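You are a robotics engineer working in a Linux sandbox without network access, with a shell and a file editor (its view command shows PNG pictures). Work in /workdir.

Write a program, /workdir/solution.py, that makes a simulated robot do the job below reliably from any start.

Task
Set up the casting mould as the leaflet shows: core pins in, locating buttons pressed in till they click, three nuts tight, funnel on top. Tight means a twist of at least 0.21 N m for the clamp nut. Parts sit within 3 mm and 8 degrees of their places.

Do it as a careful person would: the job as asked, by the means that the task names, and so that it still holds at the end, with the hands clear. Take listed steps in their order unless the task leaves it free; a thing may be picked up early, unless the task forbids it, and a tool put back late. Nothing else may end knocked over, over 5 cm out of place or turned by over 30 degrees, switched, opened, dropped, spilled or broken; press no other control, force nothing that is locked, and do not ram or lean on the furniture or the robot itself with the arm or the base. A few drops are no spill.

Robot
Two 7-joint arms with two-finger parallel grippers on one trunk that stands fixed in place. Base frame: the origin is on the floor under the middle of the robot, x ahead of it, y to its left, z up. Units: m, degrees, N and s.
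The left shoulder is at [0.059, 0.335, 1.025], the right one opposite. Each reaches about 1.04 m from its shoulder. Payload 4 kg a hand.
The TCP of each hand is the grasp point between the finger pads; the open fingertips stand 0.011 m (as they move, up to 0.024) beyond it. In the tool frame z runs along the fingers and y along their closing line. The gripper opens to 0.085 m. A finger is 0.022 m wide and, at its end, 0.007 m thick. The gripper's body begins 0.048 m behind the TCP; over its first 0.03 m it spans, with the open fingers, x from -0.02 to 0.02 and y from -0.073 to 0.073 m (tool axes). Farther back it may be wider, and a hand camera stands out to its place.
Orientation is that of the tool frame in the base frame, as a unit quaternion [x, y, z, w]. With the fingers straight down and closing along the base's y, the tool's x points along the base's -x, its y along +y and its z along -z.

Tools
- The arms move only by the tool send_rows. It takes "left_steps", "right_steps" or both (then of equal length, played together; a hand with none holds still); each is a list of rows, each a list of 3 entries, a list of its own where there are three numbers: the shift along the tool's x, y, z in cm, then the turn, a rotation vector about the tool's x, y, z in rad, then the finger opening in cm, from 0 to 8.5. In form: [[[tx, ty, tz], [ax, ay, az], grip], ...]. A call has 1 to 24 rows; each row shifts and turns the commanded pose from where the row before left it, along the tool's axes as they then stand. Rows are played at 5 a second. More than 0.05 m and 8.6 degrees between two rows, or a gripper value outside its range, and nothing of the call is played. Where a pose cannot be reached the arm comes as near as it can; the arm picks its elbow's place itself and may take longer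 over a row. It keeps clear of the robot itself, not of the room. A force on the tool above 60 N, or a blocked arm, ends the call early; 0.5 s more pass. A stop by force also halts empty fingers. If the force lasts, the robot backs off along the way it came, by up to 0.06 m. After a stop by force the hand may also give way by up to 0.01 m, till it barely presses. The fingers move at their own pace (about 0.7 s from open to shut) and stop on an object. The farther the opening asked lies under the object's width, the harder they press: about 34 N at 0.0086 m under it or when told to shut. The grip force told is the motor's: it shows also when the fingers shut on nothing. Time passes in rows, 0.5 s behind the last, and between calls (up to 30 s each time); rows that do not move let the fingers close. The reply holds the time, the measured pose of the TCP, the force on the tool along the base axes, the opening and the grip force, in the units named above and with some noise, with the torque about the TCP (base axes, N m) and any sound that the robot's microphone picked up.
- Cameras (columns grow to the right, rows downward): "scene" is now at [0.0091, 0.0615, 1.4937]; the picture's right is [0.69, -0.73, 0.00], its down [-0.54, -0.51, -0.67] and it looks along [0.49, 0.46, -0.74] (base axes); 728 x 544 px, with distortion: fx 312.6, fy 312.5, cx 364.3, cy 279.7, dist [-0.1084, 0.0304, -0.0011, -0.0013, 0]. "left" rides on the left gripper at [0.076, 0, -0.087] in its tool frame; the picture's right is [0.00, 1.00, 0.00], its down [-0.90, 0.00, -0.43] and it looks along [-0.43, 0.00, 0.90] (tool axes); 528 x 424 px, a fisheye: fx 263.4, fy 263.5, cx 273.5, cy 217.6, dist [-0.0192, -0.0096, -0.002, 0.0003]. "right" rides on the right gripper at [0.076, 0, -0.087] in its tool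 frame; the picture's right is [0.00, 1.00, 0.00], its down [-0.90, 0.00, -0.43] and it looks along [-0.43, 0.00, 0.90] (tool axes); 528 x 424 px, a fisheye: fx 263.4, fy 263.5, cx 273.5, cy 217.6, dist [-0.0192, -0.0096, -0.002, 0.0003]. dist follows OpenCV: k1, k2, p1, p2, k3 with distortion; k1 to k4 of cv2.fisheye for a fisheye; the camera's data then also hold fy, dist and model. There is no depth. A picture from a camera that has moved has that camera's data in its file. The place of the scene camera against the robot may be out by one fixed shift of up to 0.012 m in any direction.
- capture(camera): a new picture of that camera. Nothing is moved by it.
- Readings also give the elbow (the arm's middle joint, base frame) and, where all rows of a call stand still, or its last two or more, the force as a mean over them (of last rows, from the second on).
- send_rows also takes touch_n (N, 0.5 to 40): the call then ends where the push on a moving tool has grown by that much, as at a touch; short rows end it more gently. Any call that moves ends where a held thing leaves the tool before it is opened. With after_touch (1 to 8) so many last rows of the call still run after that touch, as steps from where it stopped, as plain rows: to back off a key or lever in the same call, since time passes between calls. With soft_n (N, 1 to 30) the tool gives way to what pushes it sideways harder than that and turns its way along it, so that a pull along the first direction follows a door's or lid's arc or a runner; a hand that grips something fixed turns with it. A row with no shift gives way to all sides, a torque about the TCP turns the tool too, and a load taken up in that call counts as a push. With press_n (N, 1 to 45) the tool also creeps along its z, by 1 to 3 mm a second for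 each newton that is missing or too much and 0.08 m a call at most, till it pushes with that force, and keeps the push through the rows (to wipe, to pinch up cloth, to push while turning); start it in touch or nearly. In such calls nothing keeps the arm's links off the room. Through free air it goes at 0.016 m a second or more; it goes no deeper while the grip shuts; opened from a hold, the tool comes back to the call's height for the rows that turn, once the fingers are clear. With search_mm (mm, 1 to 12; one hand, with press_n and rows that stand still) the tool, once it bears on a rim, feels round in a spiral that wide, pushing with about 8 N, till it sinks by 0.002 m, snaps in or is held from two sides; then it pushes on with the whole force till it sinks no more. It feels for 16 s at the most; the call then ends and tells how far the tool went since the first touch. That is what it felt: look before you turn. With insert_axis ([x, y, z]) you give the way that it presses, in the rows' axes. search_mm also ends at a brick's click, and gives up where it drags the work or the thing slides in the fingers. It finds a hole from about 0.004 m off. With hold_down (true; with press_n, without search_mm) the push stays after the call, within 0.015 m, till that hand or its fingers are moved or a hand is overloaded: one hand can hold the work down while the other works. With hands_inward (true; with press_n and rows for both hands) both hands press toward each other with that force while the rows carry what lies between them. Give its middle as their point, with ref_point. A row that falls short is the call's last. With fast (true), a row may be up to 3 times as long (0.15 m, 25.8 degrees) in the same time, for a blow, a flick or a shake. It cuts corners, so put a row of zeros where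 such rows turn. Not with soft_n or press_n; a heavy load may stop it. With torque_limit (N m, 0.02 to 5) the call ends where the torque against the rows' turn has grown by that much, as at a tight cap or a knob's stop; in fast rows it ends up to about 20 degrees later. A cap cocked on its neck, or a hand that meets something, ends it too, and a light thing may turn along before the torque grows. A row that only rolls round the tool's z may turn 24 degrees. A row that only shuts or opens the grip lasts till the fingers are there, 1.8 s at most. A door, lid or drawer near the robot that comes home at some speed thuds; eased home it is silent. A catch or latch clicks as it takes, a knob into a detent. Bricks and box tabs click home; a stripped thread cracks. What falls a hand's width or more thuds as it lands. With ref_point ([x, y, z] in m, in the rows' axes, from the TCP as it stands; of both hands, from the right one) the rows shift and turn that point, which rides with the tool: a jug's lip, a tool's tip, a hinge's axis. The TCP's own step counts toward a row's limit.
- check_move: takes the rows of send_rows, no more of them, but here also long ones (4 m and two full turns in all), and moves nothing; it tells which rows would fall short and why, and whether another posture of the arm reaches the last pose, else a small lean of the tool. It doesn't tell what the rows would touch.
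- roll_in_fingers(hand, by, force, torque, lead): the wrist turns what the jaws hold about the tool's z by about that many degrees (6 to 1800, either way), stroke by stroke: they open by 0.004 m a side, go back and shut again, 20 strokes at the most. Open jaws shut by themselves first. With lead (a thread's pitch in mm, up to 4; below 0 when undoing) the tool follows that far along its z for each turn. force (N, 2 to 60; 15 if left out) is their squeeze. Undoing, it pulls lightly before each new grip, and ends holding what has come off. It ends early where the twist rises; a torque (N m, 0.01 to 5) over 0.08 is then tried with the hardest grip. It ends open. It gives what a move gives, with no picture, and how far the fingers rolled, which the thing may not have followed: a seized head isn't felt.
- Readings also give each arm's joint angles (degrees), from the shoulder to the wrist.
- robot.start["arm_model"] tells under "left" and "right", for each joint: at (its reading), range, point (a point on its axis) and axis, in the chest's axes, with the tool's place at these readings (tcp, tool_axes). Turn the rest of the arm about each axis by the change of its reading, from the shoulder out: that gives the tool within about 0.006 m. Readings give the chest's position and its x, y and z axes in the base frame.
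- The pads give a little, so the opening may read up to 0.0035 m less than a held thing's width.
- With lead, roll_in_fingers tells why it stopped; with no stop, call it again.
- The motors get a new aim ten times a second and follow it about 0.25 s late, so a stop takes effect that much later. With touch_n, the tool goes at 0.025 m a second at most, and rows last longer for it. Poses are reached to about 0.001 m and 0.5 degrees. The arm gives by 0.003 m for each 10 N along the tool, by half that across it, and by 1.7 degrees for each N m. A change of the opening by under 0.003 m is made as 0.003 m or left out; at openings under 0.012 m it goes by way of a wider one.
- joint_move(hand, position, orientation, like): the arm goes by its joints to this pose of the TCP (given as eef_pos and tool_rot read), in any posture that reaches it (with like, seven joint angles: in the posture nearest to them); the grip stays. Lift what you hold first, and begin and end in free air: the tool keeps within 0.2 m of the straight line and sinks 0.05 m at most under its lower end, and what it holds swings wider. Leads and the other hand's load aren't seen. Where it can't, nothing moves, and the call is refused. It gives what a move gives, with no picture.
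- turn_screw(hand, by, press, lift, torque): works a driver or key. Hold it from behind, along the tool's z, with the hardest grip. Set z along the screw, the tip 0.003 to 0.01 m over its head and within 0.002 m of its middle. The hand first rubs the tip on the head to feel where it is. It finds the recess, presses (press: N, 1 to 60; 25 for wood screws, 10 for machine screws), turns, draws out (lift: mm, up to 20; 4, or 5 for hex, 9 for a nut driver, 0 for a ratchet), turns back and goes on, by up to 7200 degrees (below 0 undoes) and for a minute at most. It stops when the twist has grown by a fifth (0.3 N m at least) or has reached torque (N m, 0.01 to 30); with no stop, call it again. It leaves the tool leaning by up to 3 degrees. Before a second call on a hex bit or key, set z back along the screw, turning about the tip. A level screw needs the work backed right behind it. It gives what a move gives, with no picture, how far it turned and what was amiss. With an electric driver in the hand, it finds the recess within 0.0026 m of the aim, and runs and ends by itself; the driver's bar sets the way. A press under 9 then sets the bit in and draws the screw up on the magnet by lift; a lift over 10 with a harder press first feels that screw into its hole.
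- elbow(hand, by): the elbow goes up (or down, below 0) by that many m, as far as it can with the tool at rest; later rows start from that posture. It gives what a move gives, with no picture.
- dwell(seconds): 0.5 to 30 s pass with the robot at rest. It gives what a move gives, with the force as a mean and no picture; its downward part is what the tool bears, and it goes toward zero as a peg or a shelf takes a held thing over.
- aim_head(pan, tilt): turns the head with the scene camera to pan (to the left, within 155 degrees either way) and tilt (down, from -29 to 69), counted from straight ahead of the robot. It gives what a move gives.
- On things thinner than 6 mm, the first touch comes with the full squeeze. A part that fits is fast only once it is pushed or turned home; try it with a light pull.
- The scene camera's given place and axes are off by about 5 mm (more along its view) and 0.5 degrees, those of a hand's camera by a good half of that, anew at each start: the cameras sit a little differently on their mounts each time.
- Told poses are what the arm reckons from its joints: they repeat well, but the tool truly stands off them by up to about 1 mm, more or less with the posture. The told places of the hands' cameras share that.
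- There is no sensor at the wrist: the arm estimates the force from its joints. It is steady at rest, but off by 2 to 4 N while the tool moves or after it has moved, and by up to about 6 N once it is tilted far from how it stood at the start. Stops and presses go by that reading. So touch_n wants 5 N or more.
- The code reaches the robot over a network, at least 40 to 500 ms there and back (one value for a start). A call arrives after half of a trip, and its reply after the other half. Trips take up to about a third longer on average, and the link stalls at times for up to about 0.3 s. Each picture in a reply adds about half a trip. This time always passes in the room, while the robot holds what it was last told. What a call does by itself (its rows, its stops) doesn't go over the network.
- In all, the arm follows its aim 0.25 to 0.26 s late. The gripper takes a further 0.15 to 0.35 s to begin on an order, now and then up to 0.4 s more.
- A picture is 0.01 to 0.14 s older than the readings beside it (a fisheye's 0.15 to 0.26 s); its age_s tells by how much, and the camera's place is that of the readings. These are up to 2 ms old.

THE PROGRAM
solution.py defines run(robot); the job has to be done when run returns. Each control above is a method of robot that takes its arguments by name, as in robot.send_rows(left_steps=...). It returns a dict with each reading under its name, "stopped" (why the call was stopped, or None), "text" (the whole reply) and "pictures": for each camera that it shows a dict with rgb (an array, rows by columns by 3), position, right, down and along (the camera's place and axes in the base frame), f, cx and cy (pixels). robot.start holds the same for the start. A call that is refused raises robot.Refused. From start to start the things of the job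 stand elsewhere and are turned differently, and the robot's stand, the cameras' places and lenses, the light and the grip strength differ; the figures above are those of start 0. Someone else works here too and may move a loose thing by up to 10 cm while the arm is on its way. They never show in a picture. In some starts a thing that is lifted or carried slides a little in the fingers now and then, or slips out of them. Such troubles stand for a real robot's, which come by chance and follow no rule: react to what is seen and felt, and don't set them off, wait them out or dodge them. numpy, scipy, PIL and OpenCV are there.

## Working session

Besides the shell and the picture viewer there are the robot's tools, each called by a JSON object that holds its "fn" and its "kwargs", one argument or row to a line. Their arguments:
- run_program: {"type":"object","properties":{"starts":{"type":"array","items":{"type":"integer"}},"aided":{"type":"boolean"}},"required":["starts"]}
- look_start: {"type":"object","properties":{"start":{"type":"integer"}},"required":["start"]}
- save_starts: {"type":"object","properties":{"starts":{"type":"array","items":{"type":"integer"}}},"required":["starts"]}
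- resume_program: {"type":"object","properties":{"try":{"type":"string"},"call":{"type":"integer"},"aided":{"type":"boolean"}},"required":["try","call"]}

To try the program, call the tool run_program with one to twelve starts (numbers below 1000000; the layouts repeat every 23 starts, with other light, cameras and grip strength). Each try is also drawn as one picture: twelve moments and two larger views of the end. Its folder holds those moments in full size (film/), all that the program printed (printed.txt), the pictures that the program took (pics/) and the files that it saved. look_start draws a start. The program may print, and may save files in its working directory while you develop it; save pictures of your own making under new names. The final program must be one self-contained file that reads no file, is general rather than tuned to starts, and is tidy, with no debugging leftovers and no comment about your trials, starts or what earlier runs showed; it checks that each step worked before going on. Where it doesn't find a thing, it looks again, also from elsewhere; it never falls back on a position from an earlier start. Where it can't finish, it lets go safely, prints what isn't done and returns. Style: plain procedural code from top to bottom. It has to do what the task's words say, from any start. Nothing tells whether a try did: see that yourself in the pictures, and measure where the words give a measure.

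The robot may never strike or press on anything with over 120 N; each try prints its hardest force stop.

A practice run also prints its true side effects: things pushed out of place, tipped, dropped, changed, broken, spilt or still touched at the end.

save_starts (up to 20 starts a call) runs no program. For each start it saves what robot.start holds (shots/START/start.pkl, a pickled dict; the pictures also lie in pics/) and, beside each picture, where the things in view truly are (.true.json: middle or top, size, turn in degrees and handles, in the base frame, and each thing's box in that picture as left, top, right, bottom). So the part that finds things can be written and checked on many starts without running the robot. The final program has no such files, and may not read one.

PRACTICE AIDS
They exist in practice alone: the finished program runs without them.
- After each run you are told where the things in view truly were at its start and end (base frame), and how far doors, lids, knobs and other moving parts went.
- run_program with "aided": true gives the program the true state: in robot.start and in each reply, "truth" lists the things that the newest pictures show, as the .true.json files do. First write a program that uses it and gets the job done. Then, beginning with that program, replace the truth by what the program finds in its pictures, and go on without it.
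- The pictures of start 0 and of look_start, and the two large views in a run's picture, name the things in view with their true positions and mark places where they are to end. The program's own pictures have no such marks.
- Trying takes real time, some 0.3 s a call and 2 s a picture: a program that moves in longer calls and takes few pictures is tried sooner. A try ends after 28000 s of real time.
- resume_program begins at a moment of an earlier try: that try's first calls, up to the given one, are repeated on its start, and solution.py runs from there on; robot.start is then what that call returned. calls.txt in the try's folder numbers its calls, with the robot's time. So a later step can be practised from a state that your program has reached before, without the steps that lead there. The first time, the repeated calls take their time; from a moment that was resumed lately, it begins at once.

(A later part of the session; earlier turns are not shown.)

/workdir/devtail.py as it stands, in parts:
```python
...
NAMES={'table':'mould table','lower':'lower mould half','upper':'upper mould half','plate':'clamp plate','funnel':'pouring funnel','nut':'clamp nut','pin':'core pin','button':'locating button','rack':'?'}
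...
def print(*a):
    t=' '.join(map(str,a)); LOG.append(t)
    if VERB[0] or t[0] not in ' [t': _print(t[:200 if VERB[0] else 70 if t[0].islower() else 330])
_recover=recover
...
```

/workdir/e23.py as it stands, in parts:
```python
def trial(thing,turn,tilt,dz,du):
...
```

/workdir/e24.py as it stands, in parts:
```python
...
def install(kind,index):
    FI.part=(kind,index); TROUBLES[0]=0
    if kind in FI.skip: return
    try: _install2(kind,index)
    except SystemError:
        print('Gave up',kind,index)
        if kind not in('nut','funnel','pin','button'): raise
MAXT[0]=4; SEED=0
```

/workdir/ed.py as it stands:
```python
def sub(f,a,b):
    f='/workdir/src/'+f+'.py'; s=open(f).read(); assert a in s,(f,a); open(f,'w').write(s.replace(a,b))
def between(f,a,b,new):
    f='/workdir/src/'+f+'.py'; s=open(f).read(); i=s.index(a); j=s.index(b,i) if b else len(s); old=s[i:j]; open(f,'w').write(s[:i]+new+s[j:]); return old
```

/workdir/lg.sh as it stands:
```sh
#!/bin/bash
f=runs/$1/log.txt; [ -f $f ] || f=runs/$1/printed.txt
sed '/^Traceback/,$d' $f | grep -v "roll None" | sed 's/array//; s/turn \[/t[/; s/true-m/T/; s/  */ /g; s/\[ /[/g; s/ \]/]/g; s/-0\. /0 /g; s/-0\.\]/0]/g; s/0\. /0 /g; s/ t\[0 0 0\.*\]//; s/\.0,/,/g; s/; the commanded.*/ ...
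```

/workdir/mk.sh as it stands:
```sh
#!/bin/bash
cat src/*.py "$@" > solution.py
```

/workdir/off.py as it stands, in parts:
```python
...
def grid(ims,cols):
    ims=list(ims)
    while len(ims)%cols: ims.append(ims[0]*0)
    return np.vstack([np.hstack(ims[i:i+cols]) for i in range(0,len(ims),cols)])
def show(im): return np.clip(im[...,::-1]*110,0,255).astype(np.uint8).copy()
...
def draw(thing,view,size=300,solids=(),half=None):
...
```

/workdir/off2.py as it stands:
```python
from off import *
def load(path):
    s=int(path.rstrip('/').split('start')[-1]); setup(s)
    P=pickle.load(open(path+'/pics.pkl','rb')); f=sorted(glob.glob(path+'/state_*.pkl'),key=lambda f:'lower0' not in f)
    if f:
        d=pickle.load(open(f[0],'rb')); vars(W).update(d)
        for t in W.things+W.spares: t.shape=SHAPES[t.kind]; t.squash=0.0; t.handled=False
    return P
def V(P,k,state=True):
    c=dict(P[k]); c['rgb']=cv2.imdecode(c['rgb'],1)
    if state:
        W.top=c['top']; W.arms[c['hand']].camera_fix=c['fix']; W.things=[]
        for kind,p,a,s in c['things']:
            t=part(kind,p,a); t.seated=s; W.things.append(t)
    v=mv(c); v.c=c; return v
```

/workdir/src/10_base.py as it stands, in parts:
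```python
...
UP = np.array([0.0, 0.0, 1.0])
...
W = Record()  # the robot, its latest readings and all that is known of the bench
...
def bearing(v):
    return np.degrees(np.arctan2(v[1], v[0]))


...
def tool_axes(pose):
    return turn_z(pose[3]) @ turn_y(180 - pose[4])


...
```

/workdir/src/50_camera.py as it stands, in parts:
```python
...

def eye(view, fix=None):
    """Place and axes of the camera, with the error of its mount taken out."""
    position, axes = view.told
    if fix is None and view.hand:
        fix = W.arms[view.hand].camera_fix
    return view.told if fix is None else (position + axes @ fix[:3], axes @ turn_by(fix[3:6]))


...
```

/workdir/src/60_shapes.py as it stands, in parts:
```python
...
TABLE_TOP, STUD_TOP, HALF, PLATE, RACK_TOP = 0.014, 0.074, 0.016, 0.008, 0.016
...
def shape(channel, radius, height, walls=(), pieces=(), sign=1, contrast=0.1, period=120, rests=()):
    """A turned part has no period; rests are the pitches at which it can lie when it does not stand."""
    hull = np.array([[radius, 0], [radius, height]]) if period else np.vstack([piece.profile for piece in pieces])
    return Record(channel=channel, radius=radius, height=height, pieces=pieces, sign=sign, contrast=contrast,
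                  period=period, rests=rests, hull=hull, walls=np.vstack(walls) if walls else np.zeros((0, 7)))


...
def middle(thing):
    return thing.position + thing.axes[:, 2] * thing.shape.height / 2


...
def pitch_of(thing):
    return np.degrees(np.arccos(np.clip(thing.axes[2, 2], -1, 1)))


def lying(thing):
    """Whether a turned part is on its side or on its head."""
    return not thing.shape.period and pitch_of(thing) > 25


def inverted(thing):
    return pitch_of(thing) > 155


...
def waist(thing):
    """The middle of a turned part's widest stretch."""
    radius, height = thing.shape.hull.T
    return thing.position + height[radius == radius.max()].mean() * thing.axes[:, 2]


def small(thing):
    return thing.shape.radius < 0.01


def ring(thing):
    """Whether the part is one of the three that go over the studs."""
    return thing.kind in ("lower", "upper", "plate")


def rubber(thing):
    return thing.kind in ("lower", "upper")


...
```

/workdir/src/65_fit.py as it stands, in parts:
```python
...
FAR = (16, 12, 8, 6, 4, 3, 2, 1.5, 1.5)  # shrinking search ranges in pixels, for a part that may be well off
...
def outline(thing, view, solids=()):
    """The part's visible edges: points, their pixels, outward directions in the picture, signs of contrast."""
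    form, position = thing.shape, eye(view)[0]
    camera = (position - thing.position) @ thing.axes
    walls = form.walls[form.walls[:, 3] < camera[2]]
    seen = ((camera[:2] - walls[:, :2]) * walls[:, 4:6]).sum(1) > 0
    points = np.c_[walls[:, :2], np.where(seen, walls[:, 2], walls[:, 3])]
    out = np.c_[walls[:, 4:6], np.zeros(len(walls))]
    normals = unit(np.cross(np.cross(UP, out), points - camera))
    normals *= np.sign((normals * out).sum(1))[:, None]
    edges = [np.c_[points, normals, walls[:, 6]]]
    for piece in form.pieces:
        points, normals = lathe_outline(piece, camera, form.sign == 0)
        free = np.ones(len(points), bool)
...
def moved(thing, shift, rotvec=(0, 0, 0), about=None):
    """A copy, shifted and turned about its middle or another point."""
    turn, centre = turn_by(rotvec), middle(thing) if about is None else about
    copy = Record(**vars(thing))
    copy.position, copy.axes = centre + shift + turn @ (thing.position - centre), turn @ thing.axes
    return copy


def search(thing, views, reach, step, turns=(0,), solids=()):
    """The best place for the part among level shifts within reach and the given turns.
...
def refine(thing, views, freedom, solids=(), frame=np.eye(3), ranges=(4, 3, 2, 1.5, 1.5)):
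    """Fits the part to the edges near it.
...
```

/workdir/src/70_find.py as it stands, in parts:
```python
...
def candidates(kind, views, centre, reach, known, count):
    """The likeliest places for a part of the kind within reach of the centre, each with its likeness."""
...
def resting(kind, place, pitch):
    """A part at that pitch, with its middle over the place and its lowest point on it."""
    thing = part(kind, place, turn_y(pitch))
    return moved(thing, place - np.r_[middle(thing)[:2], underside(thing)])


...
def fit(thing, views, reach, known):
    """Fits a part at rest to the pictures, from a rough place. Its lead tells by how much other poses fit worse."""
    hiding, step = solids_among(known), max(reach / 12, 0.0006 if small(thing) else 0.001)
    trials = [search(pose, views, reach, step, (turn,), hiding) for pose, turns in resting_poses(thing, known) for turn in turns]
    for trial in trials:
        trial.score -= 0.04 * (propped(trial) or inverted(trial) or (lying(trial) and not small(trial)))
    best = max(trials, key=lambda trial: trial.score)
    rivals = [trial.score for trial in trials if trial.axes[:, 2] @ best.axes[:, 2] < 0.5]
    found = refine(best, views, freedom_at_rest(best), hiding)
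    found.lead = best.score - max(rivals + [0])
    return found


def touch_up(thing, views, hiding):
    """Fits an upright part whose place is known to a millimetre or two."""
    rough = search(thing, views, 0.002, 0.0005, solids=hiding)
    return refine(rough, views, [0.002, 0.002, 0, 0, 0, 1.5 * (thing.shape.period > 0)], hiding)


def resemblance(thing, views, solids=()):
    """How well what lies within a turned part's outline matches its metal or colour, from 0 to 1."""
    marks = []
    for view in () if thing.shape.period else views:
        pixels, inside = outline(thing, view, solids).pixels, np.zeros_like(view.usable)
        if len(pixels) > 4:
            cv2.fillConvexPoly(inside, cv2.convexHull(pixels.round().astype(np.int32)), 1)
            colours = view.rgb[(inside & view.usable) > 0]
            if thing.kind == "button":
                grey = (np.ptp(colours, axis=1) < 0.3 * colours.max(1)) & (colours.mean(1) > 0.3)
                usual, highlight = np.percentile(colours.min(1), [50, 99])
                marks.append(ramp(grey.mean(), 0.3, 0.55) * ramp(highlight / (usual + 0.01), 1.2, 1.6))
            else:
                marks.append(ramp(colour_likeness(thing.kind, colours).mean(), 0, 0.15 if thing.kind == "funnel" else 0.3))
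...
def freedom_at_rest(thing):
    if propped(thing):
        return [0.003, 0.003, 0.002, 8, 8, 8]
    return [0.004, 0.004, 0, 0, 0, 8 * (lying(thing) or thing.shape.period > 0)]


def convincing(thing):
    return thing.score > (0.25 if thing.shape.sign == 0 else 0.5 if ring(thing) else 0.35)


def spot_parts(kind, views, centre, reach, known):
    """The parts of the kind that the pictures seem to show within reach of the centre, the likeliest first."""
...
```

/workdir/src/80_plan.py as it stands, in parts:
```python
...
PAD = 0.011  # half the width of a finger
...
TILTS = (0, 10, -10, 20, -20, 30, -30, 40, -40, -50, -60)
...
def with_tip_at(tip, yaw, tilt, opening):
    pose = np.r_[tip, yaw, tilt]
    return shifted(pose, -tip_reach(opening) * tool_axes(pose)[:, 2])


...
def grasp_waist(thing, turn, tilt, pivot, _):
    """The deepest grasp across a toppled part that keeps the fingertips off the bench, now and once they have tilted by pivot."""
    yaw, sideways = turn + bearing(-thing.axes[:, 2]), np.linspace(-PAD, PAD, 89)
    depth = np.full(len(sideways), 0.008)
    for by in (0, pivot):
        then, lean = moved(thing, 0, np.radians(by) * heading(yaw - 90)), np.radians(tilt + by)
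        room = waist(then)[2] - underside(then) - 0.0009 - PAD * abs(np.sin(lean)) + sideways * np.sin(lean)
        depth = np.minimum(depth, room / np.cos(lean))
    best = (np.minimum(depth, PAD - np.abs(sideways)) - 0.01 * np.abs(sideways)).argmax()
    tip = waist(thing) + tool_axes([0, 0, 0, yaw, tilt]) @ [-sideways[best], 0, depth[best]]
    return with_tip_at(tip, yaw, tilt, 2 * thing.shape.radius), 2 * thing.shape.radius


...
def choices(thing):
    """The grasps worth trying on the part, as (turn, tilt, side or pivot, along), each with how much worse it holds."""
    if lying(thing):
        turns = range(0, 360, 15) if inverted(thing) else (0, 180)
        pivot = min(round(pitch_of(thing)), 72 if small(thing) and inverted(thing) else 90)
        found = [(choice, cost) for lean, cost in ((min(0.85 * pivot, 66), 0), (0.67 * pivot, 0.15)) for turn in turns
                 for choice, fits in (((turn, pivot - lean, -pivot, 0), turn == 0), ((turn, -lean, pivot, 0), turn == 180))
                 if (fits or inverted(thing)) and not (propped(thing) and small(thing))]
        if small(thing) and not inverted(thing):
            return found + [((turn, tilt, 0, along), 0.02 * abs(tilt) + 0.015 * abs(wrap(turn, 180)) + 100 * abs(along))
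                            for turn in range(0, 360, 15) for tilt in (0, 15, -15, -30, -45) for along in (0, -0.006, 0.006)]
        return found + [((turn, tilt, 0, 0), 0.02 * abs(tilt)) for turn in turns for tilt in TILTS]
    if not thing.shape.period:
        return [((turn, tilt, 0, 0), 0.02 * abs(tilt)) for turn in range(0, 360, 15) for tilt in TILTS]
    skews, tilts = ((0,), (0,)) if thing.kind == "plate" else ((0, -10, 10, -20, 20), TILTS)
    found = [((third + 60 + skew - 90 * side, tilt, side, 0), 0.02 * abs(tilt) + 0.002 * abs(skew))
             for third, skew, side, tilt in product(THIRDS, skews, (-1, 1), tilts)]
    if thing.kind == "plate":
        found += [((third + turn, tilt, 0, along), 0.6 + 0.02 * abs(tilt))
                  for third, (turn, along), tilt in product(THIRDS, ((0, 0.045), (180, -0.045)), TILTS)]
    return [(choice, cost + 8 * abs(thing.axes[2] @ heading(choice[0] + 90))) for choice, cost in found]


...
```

```bash
cd /workdir && cat > t_y.py <<'EOF'
from off2 import *
ims=[]
for run,kind in (('049_start2','lower'),('049_start9','lower'),('049_start13','upper')):
    P=load('runs/'+run); ks=[k for k,c in enumerate(P) if 'look_around' in c['tag']]; 
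    ks=ks[-2:] if run!='049_start13' else [k for k in ks if any(t[0]=='upper' and abs(t[1][0]-0.801)>0.03 for t in P[k]['things'])][:2]
    for k in ks[:2]:
        v=V(P,k); ims.append(cv2.resize(show(v.rgb),None,fx=0.7,fy=0.7)); print(run,k,[(t['centre'],t['yaw'],t['tilt']) for t in P[k]['truth'] if t['name']==NAMES[kind]],[c['tag'].split('/')[1][:4] for c in P[k:k+12]])
cv2.imwrite('v/a.png',grid([ims[i] for i in (0,2,4,1,3,5)],3))
EOF
python3 t_y.py; ./lg.sh 049_start13 Injected "saved pin0" | grep -v elbow
```

```text
049_start2 26 [([0.621, -0.105, 0.933], 155.0, 35)] ['seek', 'seek', 'fetc', 'fetc', 'fetc', 'fetc', 'fetc', 'fetc', 'fetc', 'fetc', 'fetc', 'fetc']
049_start2 27 [([0.621, -0.105, 0.933], 155.0, 35)] ['seek', 'fetc', 'fetc', 'fetc', 'fetc', 'fetc', 'fetc', 'fetc', 'fetc', 'fetc', 'fetc', 'fetc']
049_start9 30 [([0.633, -0.031, 0.926], -127.0, 43)] ['seek', 'seek', 'fetc', 'fetc', 'fetc', 'fetc', 'fetc', 'fetc', 'fetc', 'fetc', 'fetc', 'fetc']
049_start9 31 [([0.633, -0.031, 0.926], -127.0, 43)] ['seek', 'fetc', 'fetc', 'fetc', 'fetc', 'fetc', 'fetc', 'fetc', 'fetc', 'fetc', 'fetc', 'fetc']
049_start13 49 [([0.701, -0.105, 0.901], -149.0, 18)] ['seek', 'seek', 'conf', 'conf', 'fetc', 'fetc', 'fetc', 'fetc', 'fetc', 'fetc', 'fetc', 'fetc']
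049_start13 50 [([0.701, -0.105, 0.901], -149.0, 18)] ['seek', 'conf', 'conf', 'fetc', 'fetc', 'fetc', 'fetc', 'fetc', 'fetc', 'fetc', 'fetc', 'fetc']
Injected lower f0.15 [640.9 -8.1 974.8 186.4 -10.2] call 117
lower 1: injected slip
 p24 sits lower 0.02 [-0.5 0.9 47.5] t[-0.6 0.5 -0.2] T [41.3 180.4 -61.4] yaw -114.0 
 p25 sits lower 0.01 [-0.7 1. 44.4] t[-0.2 0.4 0.] T [41.4 180.3 -58.3] yaw -114.0 
 p28 plan lower 0.82 [651.8 42.3 877.9] ('seat', 'right', [290, 0, -1, 0.0], 120, '0.1') T [0.2 -0.3 0.1] yaw -114.0 t=315
 p29 mould table 0.84 [-0.1 0.1 0] t[0 0 0.1] T [0.8 0.2 0.1] yaw -134.0 
 p30 hover lower 0.80 [0.3 -0.1 0] T [-0.1 -0.2 0.1] yaw -114.0 
 p31 hand lower 0.78 [1.4 -1.7 0] t[0 0 -0.3] T [-2.5 0.5 0.1] yaw -114.0 sq3.6 w58.0
 p31 way r 607 45 916 y266 t-0 > 607 45 986 y266 t-0 > 648 -113 984 y127 t-0 t=349.8
 ! 164 None stopped in row 7 (right hand): the held thing left the tool
lower 1: the lower slipped out of the fingers
 p32 sits lower 0.02 [-1.1 0 45.8] t[0.1 0.3 0] T [30.9 174.2 -59.7] yaw -117.0 
 p33 sits lower 0.02 [1. -0.6 39.5] t[0.1 -0.2 -0.1] T [28.8 174.8 -53.4] yaw -117.0 
 p36 plan lower 0.83 [641.7 34.9 877.9] ('seat', 'right', [280, 0, -1, 0.0], 120, '0.0') T [-0.7 0.1 0.1] yaw -117.0 t=395
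 p37 mould table 0.89 [0.2 -0.1 0] t[0 0 0.1] T [0.7 0.3 0.1] yaw -134.0 
 p38 hover lower 0.84 [0.4 0.1 0] T [-1.1 0 0.1] yaw -117.0 
 p39 hand lower 0.80 [2.2 -1.8 0] T [-2.3 1.8 0.1] yaw -117.0 sq4.2 w57.3
 p39 way r 601 46 915 y253 t0 > 601 46 985 y253 t0 > 652 -119 984 y116 t-0 t=426.4
 p40 slid lower 0.80 was 0.80 [-0.1 0.1 -0.2] t[0.1 0.2 0.] T [2.3 0.8 -0.1] yaw 106.0 sq4.0
 p40 over lower 0.80 [-0.6 0.1 59.7] t[-0.1 0.2 -120.1] 
 p40 eased 57.7 w58.0 F0.0
 p40 eased 57.7 w58.0 F0.0
 p40 down 49.8 [([-1.4, 0.1, 0.2])]
 p41 slid lower 0.15 was 0.07 [1.6 -6.9 1.4] t[-6.8 -4.4 6.6] T [-0.9 7.6 -51.1] yaw 106.0 sq4.2
 p42 sits lower 0.78 [0.1 -0.2 -0.1] t[-0.3 -0.3 -0.3] T [0.6 0.4 0.2] yaw 106.0 
[saved upper0 at t=459.40]
 p43 plan upper 0.90 [801.3 -65.8 877.9] ('seat', 'right', [280, -20, -1, 0.0], 120, '0.4') T [-0.3 0.8 0.1] yaw -150.0 t=463
 p44 mould table 0.51 [-0.3 -0.1 0] t[0 0 -0.3] T [1. 0.4 0.1] yaw -134.0 
 p45 hover upper 0.86 [0.3 -0.2 0] T [-0.7 0.9 0.1] yaw -150.0 
 ! 242 None stopped in row 1 (right hand): the held thing left the tool
 p46 hand upper 0.88 [1. -1.7 0] t[0 0 -1.4] T [-0.6 0.6 0.1] yaw -151.0 sq8.1 w55.2
Injected upper f0.28 [676.5 -77.8 984.4 210 -19.6] call 248
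upper 1: injected slip
 p47 sits upper 0.25 [1.1 0 -15.6] t[-0.3 -0.5 0.1] T [88.9 34.4 8.7] yaw -149.0 tilt 18 
 p48 sits upper 0.28 [1.3 -1.1 -11.7] t[-1.3 -3.1 -0.4] T [88.7 35.5 4.8] yaw -149.0 tilt 18 
upper 1: no loose upper was where it had been seen
upper 1: no loose upper was where it had been seen
upper 1: no loose upper was where it had been seen
upper 1: no loose upper was where it had been seen
Gave up upper 0
```

View /workdir/v/a.png

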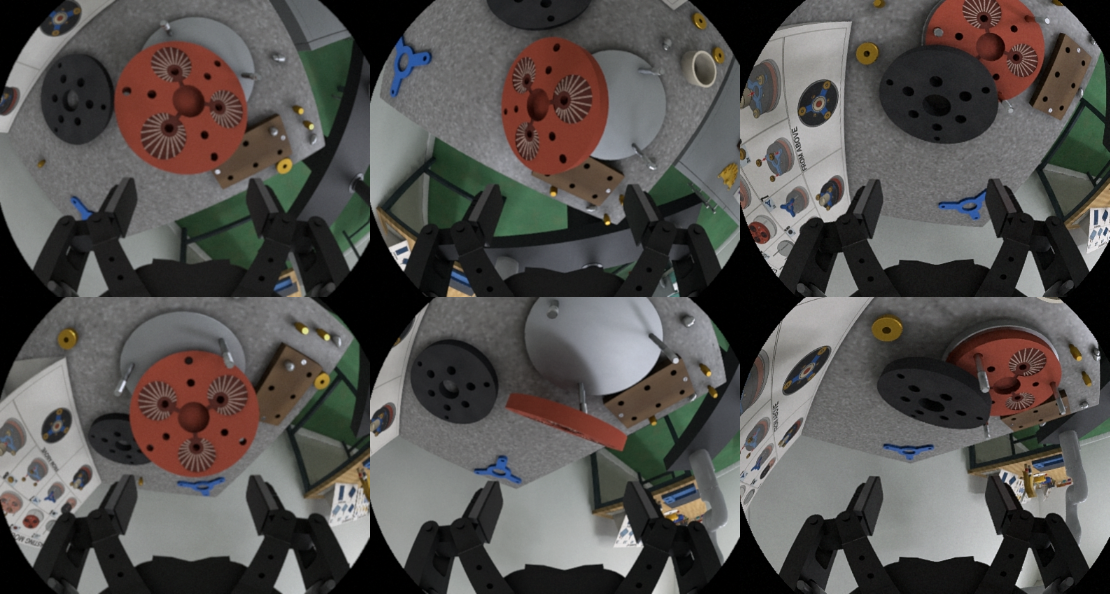

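```bash
cd /workdir && cat > p_.py <<'EOF'
from ed import *
sub('50_camera','''def eye(view, fix=None):''','''def coarse(view):
    """The view at a quarter of its size, in which an outline may lie further from its edge."""
    lens = view.lens
    lens = {**lens, "f": lens["f"] / 4, "fy": lens["fy"] / 4, "cx": (lens["cx"] - 1.5) / 4, "cy": (lens["cy"] - 1.5) / 4}
    rgb = cv2.resize(view.rgb, None, fx=0.25, fy=0.25, interpolation=cv2.INTER_AREA)
    return Record(**{**vars(view), "lens": lens, "rgb": rgb, "usable": view.usable[2::4, 2::4].copy(), "channels": {}})


def eye(view, fix=None):''')
sub('70_find','''    found = refine(best, views, freedom_at_rest(best), hiding)
    found.lead = best.score - max(rivals + [0])
    return found
''','''    found = refine(best, views, freedom_at_rest(best), hiding)
    if ring(thing) and not thing.seated and found.score < 0.7:
        leaning = fit_leaning(thing, views[:3])
        found = leaning if leaning.score > found.score + 0.05 else found
    found.lead = best.score - max(rivals + [0])
    return found


def fit_leaning(thing, views):
    """Fits a ring that has fallen onto or against something."""
    rough, place = [coarse(view) for view in views], np.r_[middle(thing)[:2], W.top]
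    loose, trials = [0.01, 0.01, 0.01, 10, 10, 10], []

    def spun(ring, angles):
        return [moved(ring, 0, np.radians(angle) * ring.axes[:, 2]) for angle in angles]

    for pitch, lift in [*product((10, 21, 33, 46), (0, 0.016)), *product((0,), (0.01, 0.025, 0.045, STUD_TOP))]:
        for start in spun(resting(thing.kind, place + lift * UP, pitch), range(0, 120, 120 if rubber(thing) else 20)):
            trials += [search(start, rough, 0.042, 0.006, (turn,)) for turn in range(0, 360 if pitch else 1, 30)]
    trials = [refine(trial, rough, loose) for trial in sorted(trials, key=lambda trial: -trial.score)[:8]]
    best = refine(max(trials, key=lambda trial: trial.score), views, loose, ranges=FAR[2:])
    best = max((search(trial, views, 0.001, 0.001) for trial in spun(best, range(0, 120, 2))), key=lambda trial: trial.score)
    return refine(best, views, loose)
''')
EOF
python3 p_.py; cat > t_y.py <<'EOF'
from off2 import *
import sys
ims=[]
for arg in sys.argv[1:]:
    run,kind,ks=arg.split(':'); P=load('runs/'+run); ks=eval('['+ks+']')
    views=[V(P,k) for k in ks]; t=[t for k in ks for t in P[k]['truth'] if t['name']==NAMES[kind]][0]
    known=[x for x in W.things if x.kind!=kind]; lost=[x for x in W.things if x.kind==kind]; t0=time.time()
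    F=spot_parts(kind,views,lost[0].position if lost else W.bench.centre,0.14 if lost else 0.45,known)
    print(run,kind,t['tilt'],candidates(kind,views,np.array(t['centre']),0.14,known,1),[('%.2f'%f.score,round(pitch_of(f)),(np.array(t['centre'])-middle(f))*1000) for f in F],'%.1fs'%(time.time()-t0))
    if F: ims+=[draw(F[0],v,260) for v in views[:2]]
cv2.imwrite('v/a.png',grid(ims,4))
EOF
python3 t_y.py 049_start2:lower:26,27 049_start9:lower:30,31 049_start13:upper:49,50 049_start13:upper:51,52 049_start2:lower:28,29,30,31,32,33,34,35,36,37 049_start9:lower:32,33,34,35,36,37,38,39,40,41
```

```text
Traceback (most recent call last):
  File "/workdir/t_y.py", line 8, in <module>
    F=spot_parts(kind,views,lost[0].position if lost else W.bench.centre,0.14 if lost else 0.45,known)
  File "<string>", line 1103, in spot_parts
  File "<string>", line 1038, in fit
  File "<string>", line 1054, in fit_leaning
  File "<string>", line 813, in search
  File "<string>", line 771, in outline
  File "<string>", line 414, in sample
cv2.error: OpenCV(4.12.0) /io/opencv/modules/imgproc/src/imgwarp.cpp:1703: error: (-215:Assertion failed) !_map1.empty() in function 'remap'
```

View /workdir/v/a.png

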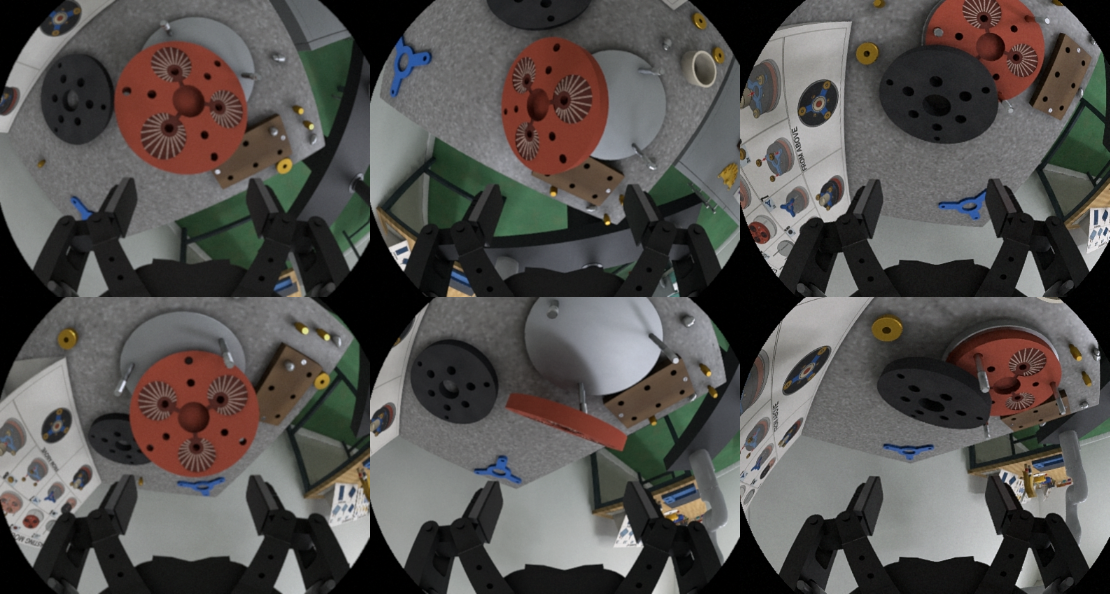

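```bash
cd /workdir && cat > p_.py <<'EOF'
from ed import *
sub('65_fit','''    walls = form.walls[form.walls[:, 3] < camera[2]]
''','''    walls = form.walls[(form.walls[:, 2] < form.walls[:, 3]) | (form.walls[:, 3] < camera[2])]
''')
EOF
python3 p_.py; python3 t_y.py 049_start2:lower:26,27 049_start9:lower:30,31 049_start13:upper:49,50 049_start13:upper:51,52 049_start2:lower:28,29,30,31,32,33,34,35,36,37 049_start9:lower:32,33,34,35,36,37,38,39,40,41
```

```text
049_start2 lower 35 [(array([ 0.62, -0.06,  0.87]), 0.5169245004653931)] [('0.82', 34, array([1.29, 0.07, 0.19]))] 0.8s
049_start9 lower 43 [(array([ 0.63, -0.05,  0.87]), 0.6010560989379883)] [('0.61', 43, array([-0.05,  0.65, -0.24]))] 0.8s
049_start13 upper 18 [(array([ 0.7 , -0.1 ,  0.87]), 0.7929332852363586)] [('0.90', 18, array([-0.51, -0.37,  0.54]))] 0.8s
049_start13 upper 18 [(array([ 0.7 , -0.11,  0.87]), 0.8449299335479736)] [('0.86', 19, array([-0.49, -0.  ,  0.4 ]))] 0.7s
049_start2 lower 35 [(array([ 0.63, -0.1 ,  0.87]), 0.5273075699806213)] [('0.77', 36, array([ 1.28, -0.31, -0.02]))] 2.0s
049_start9 lower 43 [(array([ 0.63, -0.04,  0.87]), 0.5752437710762024)] [('0.65', 43, array([-0.15,  0.49, -0.72]))] 2.0s
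```

```bash
cd /workdir && ./mk.sh devtail.py e24.py
```

```text
(no output)
```

{"fn": "run_program", "kwargs": {
  "starts": [2,9,13],
  "aided": true
}}

```text
start 2: the program ran to its end; ended at 2031 s after 795 calls; force stops 0; side effects: mould nut0 on the floor; picture: runs/050_start2/film.png
truly, at the start (base frame, m): mould table middle [0.619, -0.138, 0.907], turned -135.0 degrees; lower mould half middle [0.668, 0.053, 0.878], turned -115.0 degrees; core pin middle [0.89, 0.078, 0.882], turned -139.0 degrees; core pin middle [0.458, -0.138, 0.882], turned -109.0 degrees; core pin middle [0.428, -0.122, 0.882], turned 105.0 degrees; upper mould half middle [0.801, -0.065, 0.878], turned -150.0 degrees; clamp plate middle [0.776, 0.193, 0.874], turned -137.0 degrees; pouring funnel middle [0.725, -0.366, 0.893], turned -35.0 degrees; locating button middle [0.512, -0.199, 0.877], turned 21.0 degrees; locating button middle [0.398, -0.102, 0.877], turned 97.0 degrees; locating button middle [0.49, -0.094, 0.888], turned -135.0 degrees; clamp nut middle [0.438, -0.043, 0.877], turned -55.0 degrees; clamp nut middle [0.599, -0.282, 0.877], turned -67.0 degrees; clamp nut middle [0.708, -0.273, 0.877], turned -55.0 degrees
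truly, at the end (base frame, m): mould table middle [0.619, -0.138, 0.907], turned -135.0 degrees; lower mould half middle [0.618, -0.138, 0.892], turned -135.0 degrees; core pin middle [0.89, 0.078, 0.882], turned -139.0 degrees; core pin middle [0.458, -0.138, 0.882], turned -109.0 degrees; core pin middle [0.428, -0.122, 0.882], turned 105.0 degrees; upper mould half middle [0.619, -0.138, 0.908], turned -15.0 degrees; clamp plate middle [0.627, -0.147, 0.92], turned -135.0 degrees; pouring funnel middle [0.618, -0.138, 0.933], turned -61.0 degrees; locating button middle [0.512, -0.199, 0.877], turned 21.0 degrees; locating button middle [0.398, -0.102, 0.877], turned 97.0 degrees; locating button middle [0.49, -0.094, 0.888], turned -135.0 degrees; clamp nut middle [0.664, -0.183, 0.931], turned -114.0 degrees; clamp nut middle [0.635, -0.076, 0.931], turned -71.0 degrees; fan setting middle [0.305, -0.517, 0.807], turned -135.0 degrees
truly, parts that move: top drawer slides from 0 (shut) to 445 (open) mm: 0 at the start, 0 to 0 on the way, 0 at the end; second drawer slides from 0 (shut) to 445 (open) mm: 0 at the start, 0 to 0 on the way, 0 at the end
Injected lower f0.70 [643.3 -78.  985.  143.9  -9.9] call 119
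lower 1: injected slip
Injected upper f0.18 [688.2 -70.  976.7 220.2 -19.9] call 223
upper 1: injected slip
Injected plate f0.63 [627.9  56.6 917.5 199.1  -9.8] call 335
plate 1: injected slip
Injected nut f0.68 [ 649.5 -187.   984.    59.7   -0.3] call 397
nut 1: injected slip
Injected nut f0.17 [ 634.  -254.1  948.8  109.9    0.5] call 493
nut 2: injected slip
Injected nut f0.83 [ 555.5 -155.   994.2   60.1    0. ] call 594
nut 3: injected slip
nut 3: no loose nut was where it had been seen
nut 3: no hand can take the nut
nut 3: no hand can take the nut
nut 3: the nut is no longer where it was
Gave up nut 2
Injected funnel f0.41 [ 653.  -260.2  970.7  148.    -0.3] call 722
funnel 1: injected slip
The mould is set up.

start 9: the program ran to its end; ended at 1588 s after 691 calls; force stops 0; side effects: none; picture: runs/050_start9/film.png
truly, at the start (base frame, m): mould table middle [0.599, -0.121, 0.907], turned -134.0 degrees; lower mould half middle [0.668, 0.053, 0.878], turned -115.0 degrees; core pin middle [0.435, -0.112, 0.882], turned -11.0 degrees; core pin middle [0.49, -0.001, 0.882], turned 38.0 degrees; core pin middle [0.396, -0.078, 0.882], turned 83.0 degrees; upper mould half middle [0.801, -0.065, 0.878], turned -150.0 degrees; clamp plate middle [0.787, 0.21, 0.874], turned 36.0 degrees; pouring funnel middle [0.641, -0.261, 0.893], turned -135.0 degrees; locating button middle [0.679, -0.223, 0.877], turned 141.0 degrees; locating button middle [0.428, -0.054, 0.877], turned 86.0 degrees; locating button middle [0.487, -0.172, 0.877], turned -127.0 degrees; clamp nut middle [0.723, -0.308, 0.877], turned -26.0 degrees; clamp nut middle [0.75, -0.389, 0.877], turned -34.0 degrees; clamp nut middle [0.663, -0.342, 0.877],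 turned 92.0 degrees
truly, at the end (base frame, m): mould table middle [0.599, -0.121, 0.907], turned -134.0 degrees; lower mould half middle [0.599, -0.12, 0.892], turned -134.0 degrees; core pin middle [0.435, -0.112, 0.882], turned -11.0 degrees; core pin middle [0.49, -0.001, 0.882], turned 38.0 degrees; core pin middle [0.396, -0.078, 0.882], turned 83.0 degrees; upper mould half middle [0.599, -0.121, 0.908], turned -134.0 degrees; clamp plate middle [0.609, -0.129, 0.92], turned -134.0 degrees; pouring funnel middle [0.599, -0.121, 0.933], turned -142.0 degrees; locating button middle [0.517, -0.232, 0.877], turned -115.0 degrees; locating button middle [0.428, -0.054, 0.877], turned 86.0 degrees; locating button middle [0.487, -0.172, 0.877], turned -127.0 degrees; clamp nut middle [0.66, -0.2, 0.884], turned 135.0 degrees; clamp nut middle [0.645, -0.165, 0.931], turned -42.0 degrees; clamp nut middle [0.615, -0.059, 0.931], turned 98.0 degrees; fan setting middle [0.305, -0.517, 0.807], turned -135.0 degrees
truly, parts that move: top drawer slides from 0 (shut) to 445 (open) mm: 0 at the start, 0 to 0 on the way, 0 at the end; second drawer slides from 0 (shut) to 445 (open) mm: 0 at the start, 0 to 0 on the way, 0 at the end
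Injected lower f0.59 [606.8 -93.6 987.1 174.1 -10.2] call 118
lower 1: injected slip
Injected upper f0.10 [720.  -57.6 955.9 219.9 -20.3] call 215
upper 1: injected slip
Injected plate f0.87 [678.8  61.1 917.5 180.2 -29.9] call 292
plate 1: injected slip
Injected nut f0.62 [ 659.9 -220.8  984.4  128.6    0.2] call 362
nut 1: injected slip
Injected funnel f0.63 [ 583.2 -239.3  933.7  280.2    0.2] call 505
nut 2: injected slip
nut 3: no hand can take the nut
nut 3: no hand can take the nut
nut 3: no hand can take the nut
nut 3: no hand can take the nut
nut 3: no hand can take the nut
Gave up nut 2
Injected funnel f0.73 [ 598.4 -150.8  988.5  221.5    0. ] call 614
funnel 1: injected slip
The mould is set up.

start 13: the program ran to its end; ended at 1792 s after 802 calls; force stops 0; side effects: none; picture: runs/050_start13/film.png
truly, at the start (base frame, m): mould table middle [0.612, -0.139, 0.907], turned -134.0 degrees; lower mould half middle [0.668, 0.053, 0.878], turned -115.0 degrees; core pin middle [0.695, -0.252, 0.882], turned 53.0 degrees; core pin middle [0.531, -0.207, 0.882], turned -121.0 degrees; core pin middle [0.476, -0.168, 0.882], turned -78.0 degrees; upper mould half middle [0.801, -0.065, 0.878], turned -150.0 degrees; clamp plate middle [0.777, 0.166, 0.874], turned -124.0 degrees; pouring funnel middle [0.625, -0.294, 0.893], turned -137.0 degrees; locating button middle [0.411, -0.094, 0.877], turned 42.0 degrees; locating button middle [0.471, -0.008, 0.877], turned 95.0 degrees; locating button middle [0.485, -0.216, 0.877], turned -57.0 degrees; clamp nut middle [0.671, -0.385, 0.877], turned -50.0 degrees; clamp nut middle [0.746, -0.206, 0.877], turned 136.0 degrees; clamp nut middle [0.757, -0.42, 0.877], turned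 70.0 degrees
truly, at the end (base frame, m): mould table middle [0.611, -0.139, 0.907], turned -134.0 degrees; lower mould half middle [0.611, -0.139, 0.892], turned -13.0 degrees; core pin middle [0.531, -0.207, 0.882], turned -121.0 degrees; core pin middle [0.476, -0.168, 0.882], turned -78.0 degrees; upper mould half middle [0.611, -0.139, 0.908], turned -134.0 degrees; clamp plate middle [0.615, -0.126, 0.92], turned -14.0 degrees; pouring funnel middle [0.612, -0.139, 0.933], turned 160.0 degrees; locating button middle [0.411, -0.094, 0.877], turned 42.0 degrees; locating button middle [0.471, -0.008, 0.877], turned 95.0 degrees; locating button middle [0.485, -0.216, 0.877], turned -57.0 degrees; clamp nut middle [0.658, -0.183, 0.931], turned -98.0 degrees; clamp nut middle [0.763, -0.376, 0.884], turned 129.0 degrees; clamp nut middle [0.626, -0.077, 0.931], turned 56.0 degrees; fan setting middle [0.305, -0.517, 0.807], turned -135.0 degrees
truly, parts that move: top drawer slides from 0 (shut) to 445 (open) mm: 0 at the start, 0 to 0 on the way, 0 at the end; second drawer slides from 0 (shut) to 445 (open) mm: 0 at the start, 0 to 0 on the way, 0 at the end
lower 1: the hand is held up beside the lower
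Injected lower f0.15 [560.5  39.7 985.1 237.1   0.1] call 148
lower 1: injected slip
upper 1: the upper slipped out of the fingers
Injected upper f0.28 [678.3 -79.4 986.1 211.5 -20.5] call 321
upper 1: injected slip
Injected plate f0.15 [680.3 111.7 917.7 196.6  -9.7] call 429
plate 1: injected slip
Injected nut f0.17 [ 646.7 -217.8  988.   305.5    9.6] call 536
nut 1: injected slip
nut 1: no hand can take the nut
Injected nut f0.06 [ 736.9 -380.6  929.8  285.5   10. ] call 630
nut 2: injected slip
nut 3: no hand can take the nut
nut 3: no hand can take the nut
nut 3: no hand can take the nut
nut 3: no hand can take the nut
nut 3: no hand can take the nut
Gave up nut 2
Injected funnel f0.18 [ 620.6 -251.7  977.7   58.    -0.1] call 738
funnel 1: injected slip
The mould is set up.
```

```bash
cd /workdir && for r in 050_start2 050_start9 050_start13; do echo == $r; ./lg.sh $r "saved nut0" | grep -E "plan|Inj|^nut|^funnel|saved" | sed 's/ yaw.*tilt/ tilt/; s/ yaw.*//' | uniq | cut -c1-120; done; cat > t_w.py <<'EOF'
from off2 import *
import sys
ims=[]
for arg in sys.argv[1:]:
    run,k=arg.split(':'); P=load('runs/'+run); v=V(P,int(k)); ims.append(cv2.resize(show(v.rgb),None,fx=0.7,fy=0.7))
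cv2.imwrite('v/a.png',grid(ims,3))
EOF
```

```text
== 050_start2
[saved nut0 at t=832.80]
 p68 plan nut 0.68 [598.2 -283.6 876.7] ('seat', 'right', [45, 0, 0, 0.0], 60, '0.0') T [0.8 1.6 0.3]
Injected nut f0.68 [649.5 -187. 984. 59.7 -0.3] call 397
nut 1: injected slip
 p74 plan nut 0.66 [605.9 -185.6 922.7] ('seat', 'right', [75, 0, 0, 0.0], 60, '0.2') T [1.1 -0.4 0.3] tilt 1 t=888
[saved nut1 at t=1159.70]
 p82 plan nut 0.69 [652.7 -336. 876.7] ('seat', 'right', [135, 0, 0, 0.0], 60, '0.0') T [0.3 1. 0.3]
Injected nut f0.17 [634. -254.1 948.8 109.9 0.5] call 493
nut 2: injected slip
 p88 plan nut 0.54 [659.8 -319.5 884.5] L27 ('stand', 'right', [0, 24, -90, 0.0], 260, '0.8') T [1.2 -0.5 -0.5] tilt 90 
 p90 plan nut 0.68 [625.3 -267.4 876.7] ('seat', 'right', [75, 0, 0, 0.0], 60, '0.0') T [-0.3 1.4 0.3]
[saved nut2 at t=1582.90]
 p94 plan nut 0.66 [436.8 -43.2 876.7] ('seat', 'right', [135, 0, 0, 0.0], 60, '0.3') T [1.2 0.2 0.3]
Injected nut f0.83 [555.5 -155. 994.2 60.1 0.] call 594
nut 3: injected slip
nut 3: no loose nut was where it had been seen
 p113 plan nut 0.38 [885.4 75.2 884.5] L117 None T [-53.4 -240.2 -877.5]
nut 3: no hand can take the nut
 p116 plan nut 0.40 [884.8 81.8 884.5] L-106 None T [-52.8 -246.8 -877.5]
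nut 3: no hand can take the nut
 p119 plan nut 0.40 [886.5 74.4 884.5] L128 ('lay', 'left', [0, -50, 0, 0.0], 60, '2.7') T [-54.5 -239.4 -877.5]
nut 3: the nut is no longer where it was
[saved funnel0 at t=1828.60]
 p121 plan funnel 0.83 [724.4 -366.4 892.7] ('seat', 'right', [30, 0, 0, 0.0], 270, '0.3') T [0.6 0.4 0.3]
Injected funnel f0.41 [653. -260.2 970.7 148. -0.3] call 722
funnel 1: injected slip
 p128 plan funnel 0.60 [642.8 -285.7 894.1] L60 ('stand', 'right', [180, -52.699999999999996, 62, 0.0], 240, '0.9') T [1
 p130 plan funnel 0.82 [684.6 -374.6 892.7] ('seat', 'right', [45, 0, 0, 0.0], 270, '0.1') T [0.4 0.6 0.3]
== 050_start9
[saved nut0 at t=627.40]
 p66 plan nut 0.70 [723.8 -308.2 876.7] ('seat', 'right', [240, 0, 0, 0.0], 60, '0.2') T [-0.8 0.2 0.3]
Injected nut f0.62 [659.9 -220.8 984.4 128.6 0.2] call 362
nut 1: injected slip
 p72 plan nut 0.57 [659.6 -200.3 884.5] L42 None T [0.4 0.3 -0.5] tilt 90 t=677
 p80 plan nut 0.70 [750.5 -389.6 876.7] ('seat', 'right', [30, 10, 0, 0.0], 60, '0.2') T [-0.5 0.6 0.3]
[saved nut1 at t=1043.20]
 p84 plan nut 0.64 [660 -200.6 884.5] L48 None T [0 0.6 -0.5] tilt 90 t=1051
Injected funnel f0.63 [583.2 -239.3 933.7 280.2 0.2] call 505
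nut 2: injected slip
 p87 plan nut 0.68 [663.4 -341.9 876.7] ('seat', 'right', [45, 0, 0, 0.0], 75, '0.0') T [-0.4 -0.1 0.3]
[saved nut2 at t=1369.80]
 p91 plan nut 0.62 [660.3 -200.7 884.5] L47 None T [-0.3 0.7 -0.5] tilt 90 t=1378
nut 3: no hand can take the nut
 p92 plan nut 0.63 [660 -200.4 884.5] L44 None T [0 0.4 -0.5] tilt 90 t=1384
nut 3: no hand can take the nut
 p93 plan nut 0.63 [660 -200.5 884.5] L48 None T [0 0.5 -0.5] tilt 90 t=1390
nut 3: no hand can take the nut
 p94 plan nut 0.64 [660.2 -200.5 884.5] L45 None T [-0.2 0.5 -0.5] tilt 90 t=1396
nut 3: no hand can take the nut
 p95 plan nut 0.62 [660.1 -200.5 884.5] L47 None T [-0.1 0.5 -0.5] tilt 90 t=1401
nut 3: no hand can take the nut
[saved funnel0 at t=1403.20]
 p98 plan funnel 0.83 [597.1 -244.1 892.7] ('seat', 'right', [75, 0, 0, 0.0], 270, '0.1') T [-1.1 0.1 0.3]
Injected funnel f0.73 [598.4 -150.8 988.5 221.5 0.] call 614
funnel 1: injected slip
 p106 plan funnel 0.36 [597.7 -180.1 940.1] L83 ('stand', 'right', [180, -52.699999999999996, 62, 0.0], 260, '0.6') T [-
 p108 plan funnel 0.82 [657.4 -300.4 892.7] ('seat', 'right', [45, 0, 0, 0.0], 270, '0.1') T [-0.4 0.4 0.3]
== 050_start13
[saved nut0 at t=971.60]
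 p84 plan nut 0.70 [746. -206.4 876.8] ('seat', 'right', [330, 10, 0, 0.0], 45, '0.3') T [0 0.4 0.2]
Injected nut f0.17 [646.7 -217.8 988. 305.5 9.6] call 536
nut 1: injected slip
 p90 plan nut 0.43 [697.1 -152.4 884.6] L-78 None T [65.9 -223.6 -0.6] tilt 90 t=1034
nut 1: no hand can take the nut
 p91 plan nut 0.71 [671. -385. 876.8] ('seat', 'right', [60, 0, 0, 0.0], 60, '0.0') T [0 0 0.2]
[saved nut1 at t=1301.00]
 p95 plan nut 0.71 [757.3 -421. 876.8] ('seat', 'right', [315, 10, 0, 0.0], 60, '0.2') T [-0.3 1. 0.2]
Injected nut f0.06 [736.9 -380.6 929.8 285.5 10.] call 630
nut 2: injected slip
 p101 plan nut 0.70 [739.8 -391.7 876.8] ('seat', 'right', [30, 10, 0, 0.0], 60, '0.2') T [-0.8 0.7 0.2]
[saved nut2 at t=1618.30]
 p105 plan nut 0.43 [698.1 -151.9 884.6] L-79 None T [-40.1 -31.1 46.4]
nut 3: no hand can take the nut
 p106 plan nut 0.44 [698.4 -151.3 884.6] L-81 None T [-40.4 -31.7 46.4]
nut 3: no hand can take the nut
 p107 plan nut 0.42 [698.5 -151.7 884.6] L-79 None T [-40.5 -31.3 46.4]
nut 3: no hand can take the nut
 p108 plan nut 0.44 [698.4 -151.3 884.6] L-80 None T [-40.4 -31.7 46.4]
nut 3: no hand can take the nut
 p109 plan nut 0.45 [698.6 -151.9 884.6] L-79 None T [-40.6 -31.1 46.4]
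nut 3: no hand can take the nut
[saved funnel0 at t=1649.90]
 p110 plan funnel 0.83 [624.6 -294.4 892.8] ('seat', 'right', [45, 0, 0, 0.0], 90, '0.1') T [0.4 0.4 0.2]
Injected funnel f0.18 [620.6 -251.7 977.7 58. -0.1] call 738
funnel 1: injected slip
 p116 plan funnel 0.67 [647.2 -329.4 896.8] L120 ('stand', 'right', [0, 24, -90, 0.0], 260, '1.2') T [0.8 0.4 0.2] tilt 
 p118 plan funnel 0.85 [629.8 -255.3 892.8] ('seat', 'right', [300, 0, 0, 0.0], 90, '0.1') T [-0.8 0.3 0.2]
```

```bash
cd /workdir && cat > p_.py <<'EOF'
from ed import *
sub('80_plan','''    """The deepest grasp across a toppled part that keeps the fingertips off the bench, now and once they have tilted by pivot."""
    yaw, sideways = turn + bearing(-thing.axes[:, 2]), np.linspace(-PAD, PAD, 89)
''','''    """The deepest grasp on a toppled part that keeps the fingertips off the bench, now and once they have tilted by pivot."""
    yaw, sideways = turn + bearing(-thing.axes[:, 2]), np.linspace(-PAD, PAD, 89)
    endwise = turn % 180 and not inverted(thing)
    centre, breadth = (middle(thing), thing.shape.height) if endwise else (waist(thing), 2 * thing.shape.radius)
''')
sub('80_plan','''    tip = waist(thing) + tool_axes([0, 0, 0, yaw, tilt]) @ [-sideways[best], 0, depth[best]]
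    return with_tip_at(tip, yaw, tilt, 2 * thing.shape.radius), 2 * thing.shape.radius
''','''    tip = centre + tool_axes([0, 0, 0, yaw, tilt]) @ [-sideways[best], 0, depth[best]]
    return with_tip_at(tip, yaw, tilt, breadth), breadth
''')
sub('80_plan','''        return found + [((turn, tilt, 0, 0), 0.02 * abs(tilt)) for turn in turns for tilt in TILTS]''','''        turns = range(0, 360, 90) if abs(pitch_of(thing) - 90) < 10 else turns
        return found + [((turn, tilt, 0, 0), 0.02 * abs(tilt)) for turn in turns for tilt in TILTS]''')
sub('70_find','0.5 if ring(thing) else 0.35)','0.48 if ring(thing) or (lying(thing) and not small(thing)) else 0.35)')
EOF
python3 p_.py; sed -i "s/kinds=(.*),skip=(.*),p=1.0/kinds=('pin','button','nut'),skip=(),p=0.45/" e24.py; python3 - <<'EOF'
s=open('/workdir/e24.py').read()
s=s.replace("        if kind not in('nut','funnel','pin','button'): raise","        if kind not in('nut','funnel','pin','button'): raise\n        _recover()").replace("MAXT[0]=4","MAXT[0]=3")
open('/workdir/e24.py','w').write(s)
EOF
./mk.sh devtail.py e24.py
```

```text
(no output)
```

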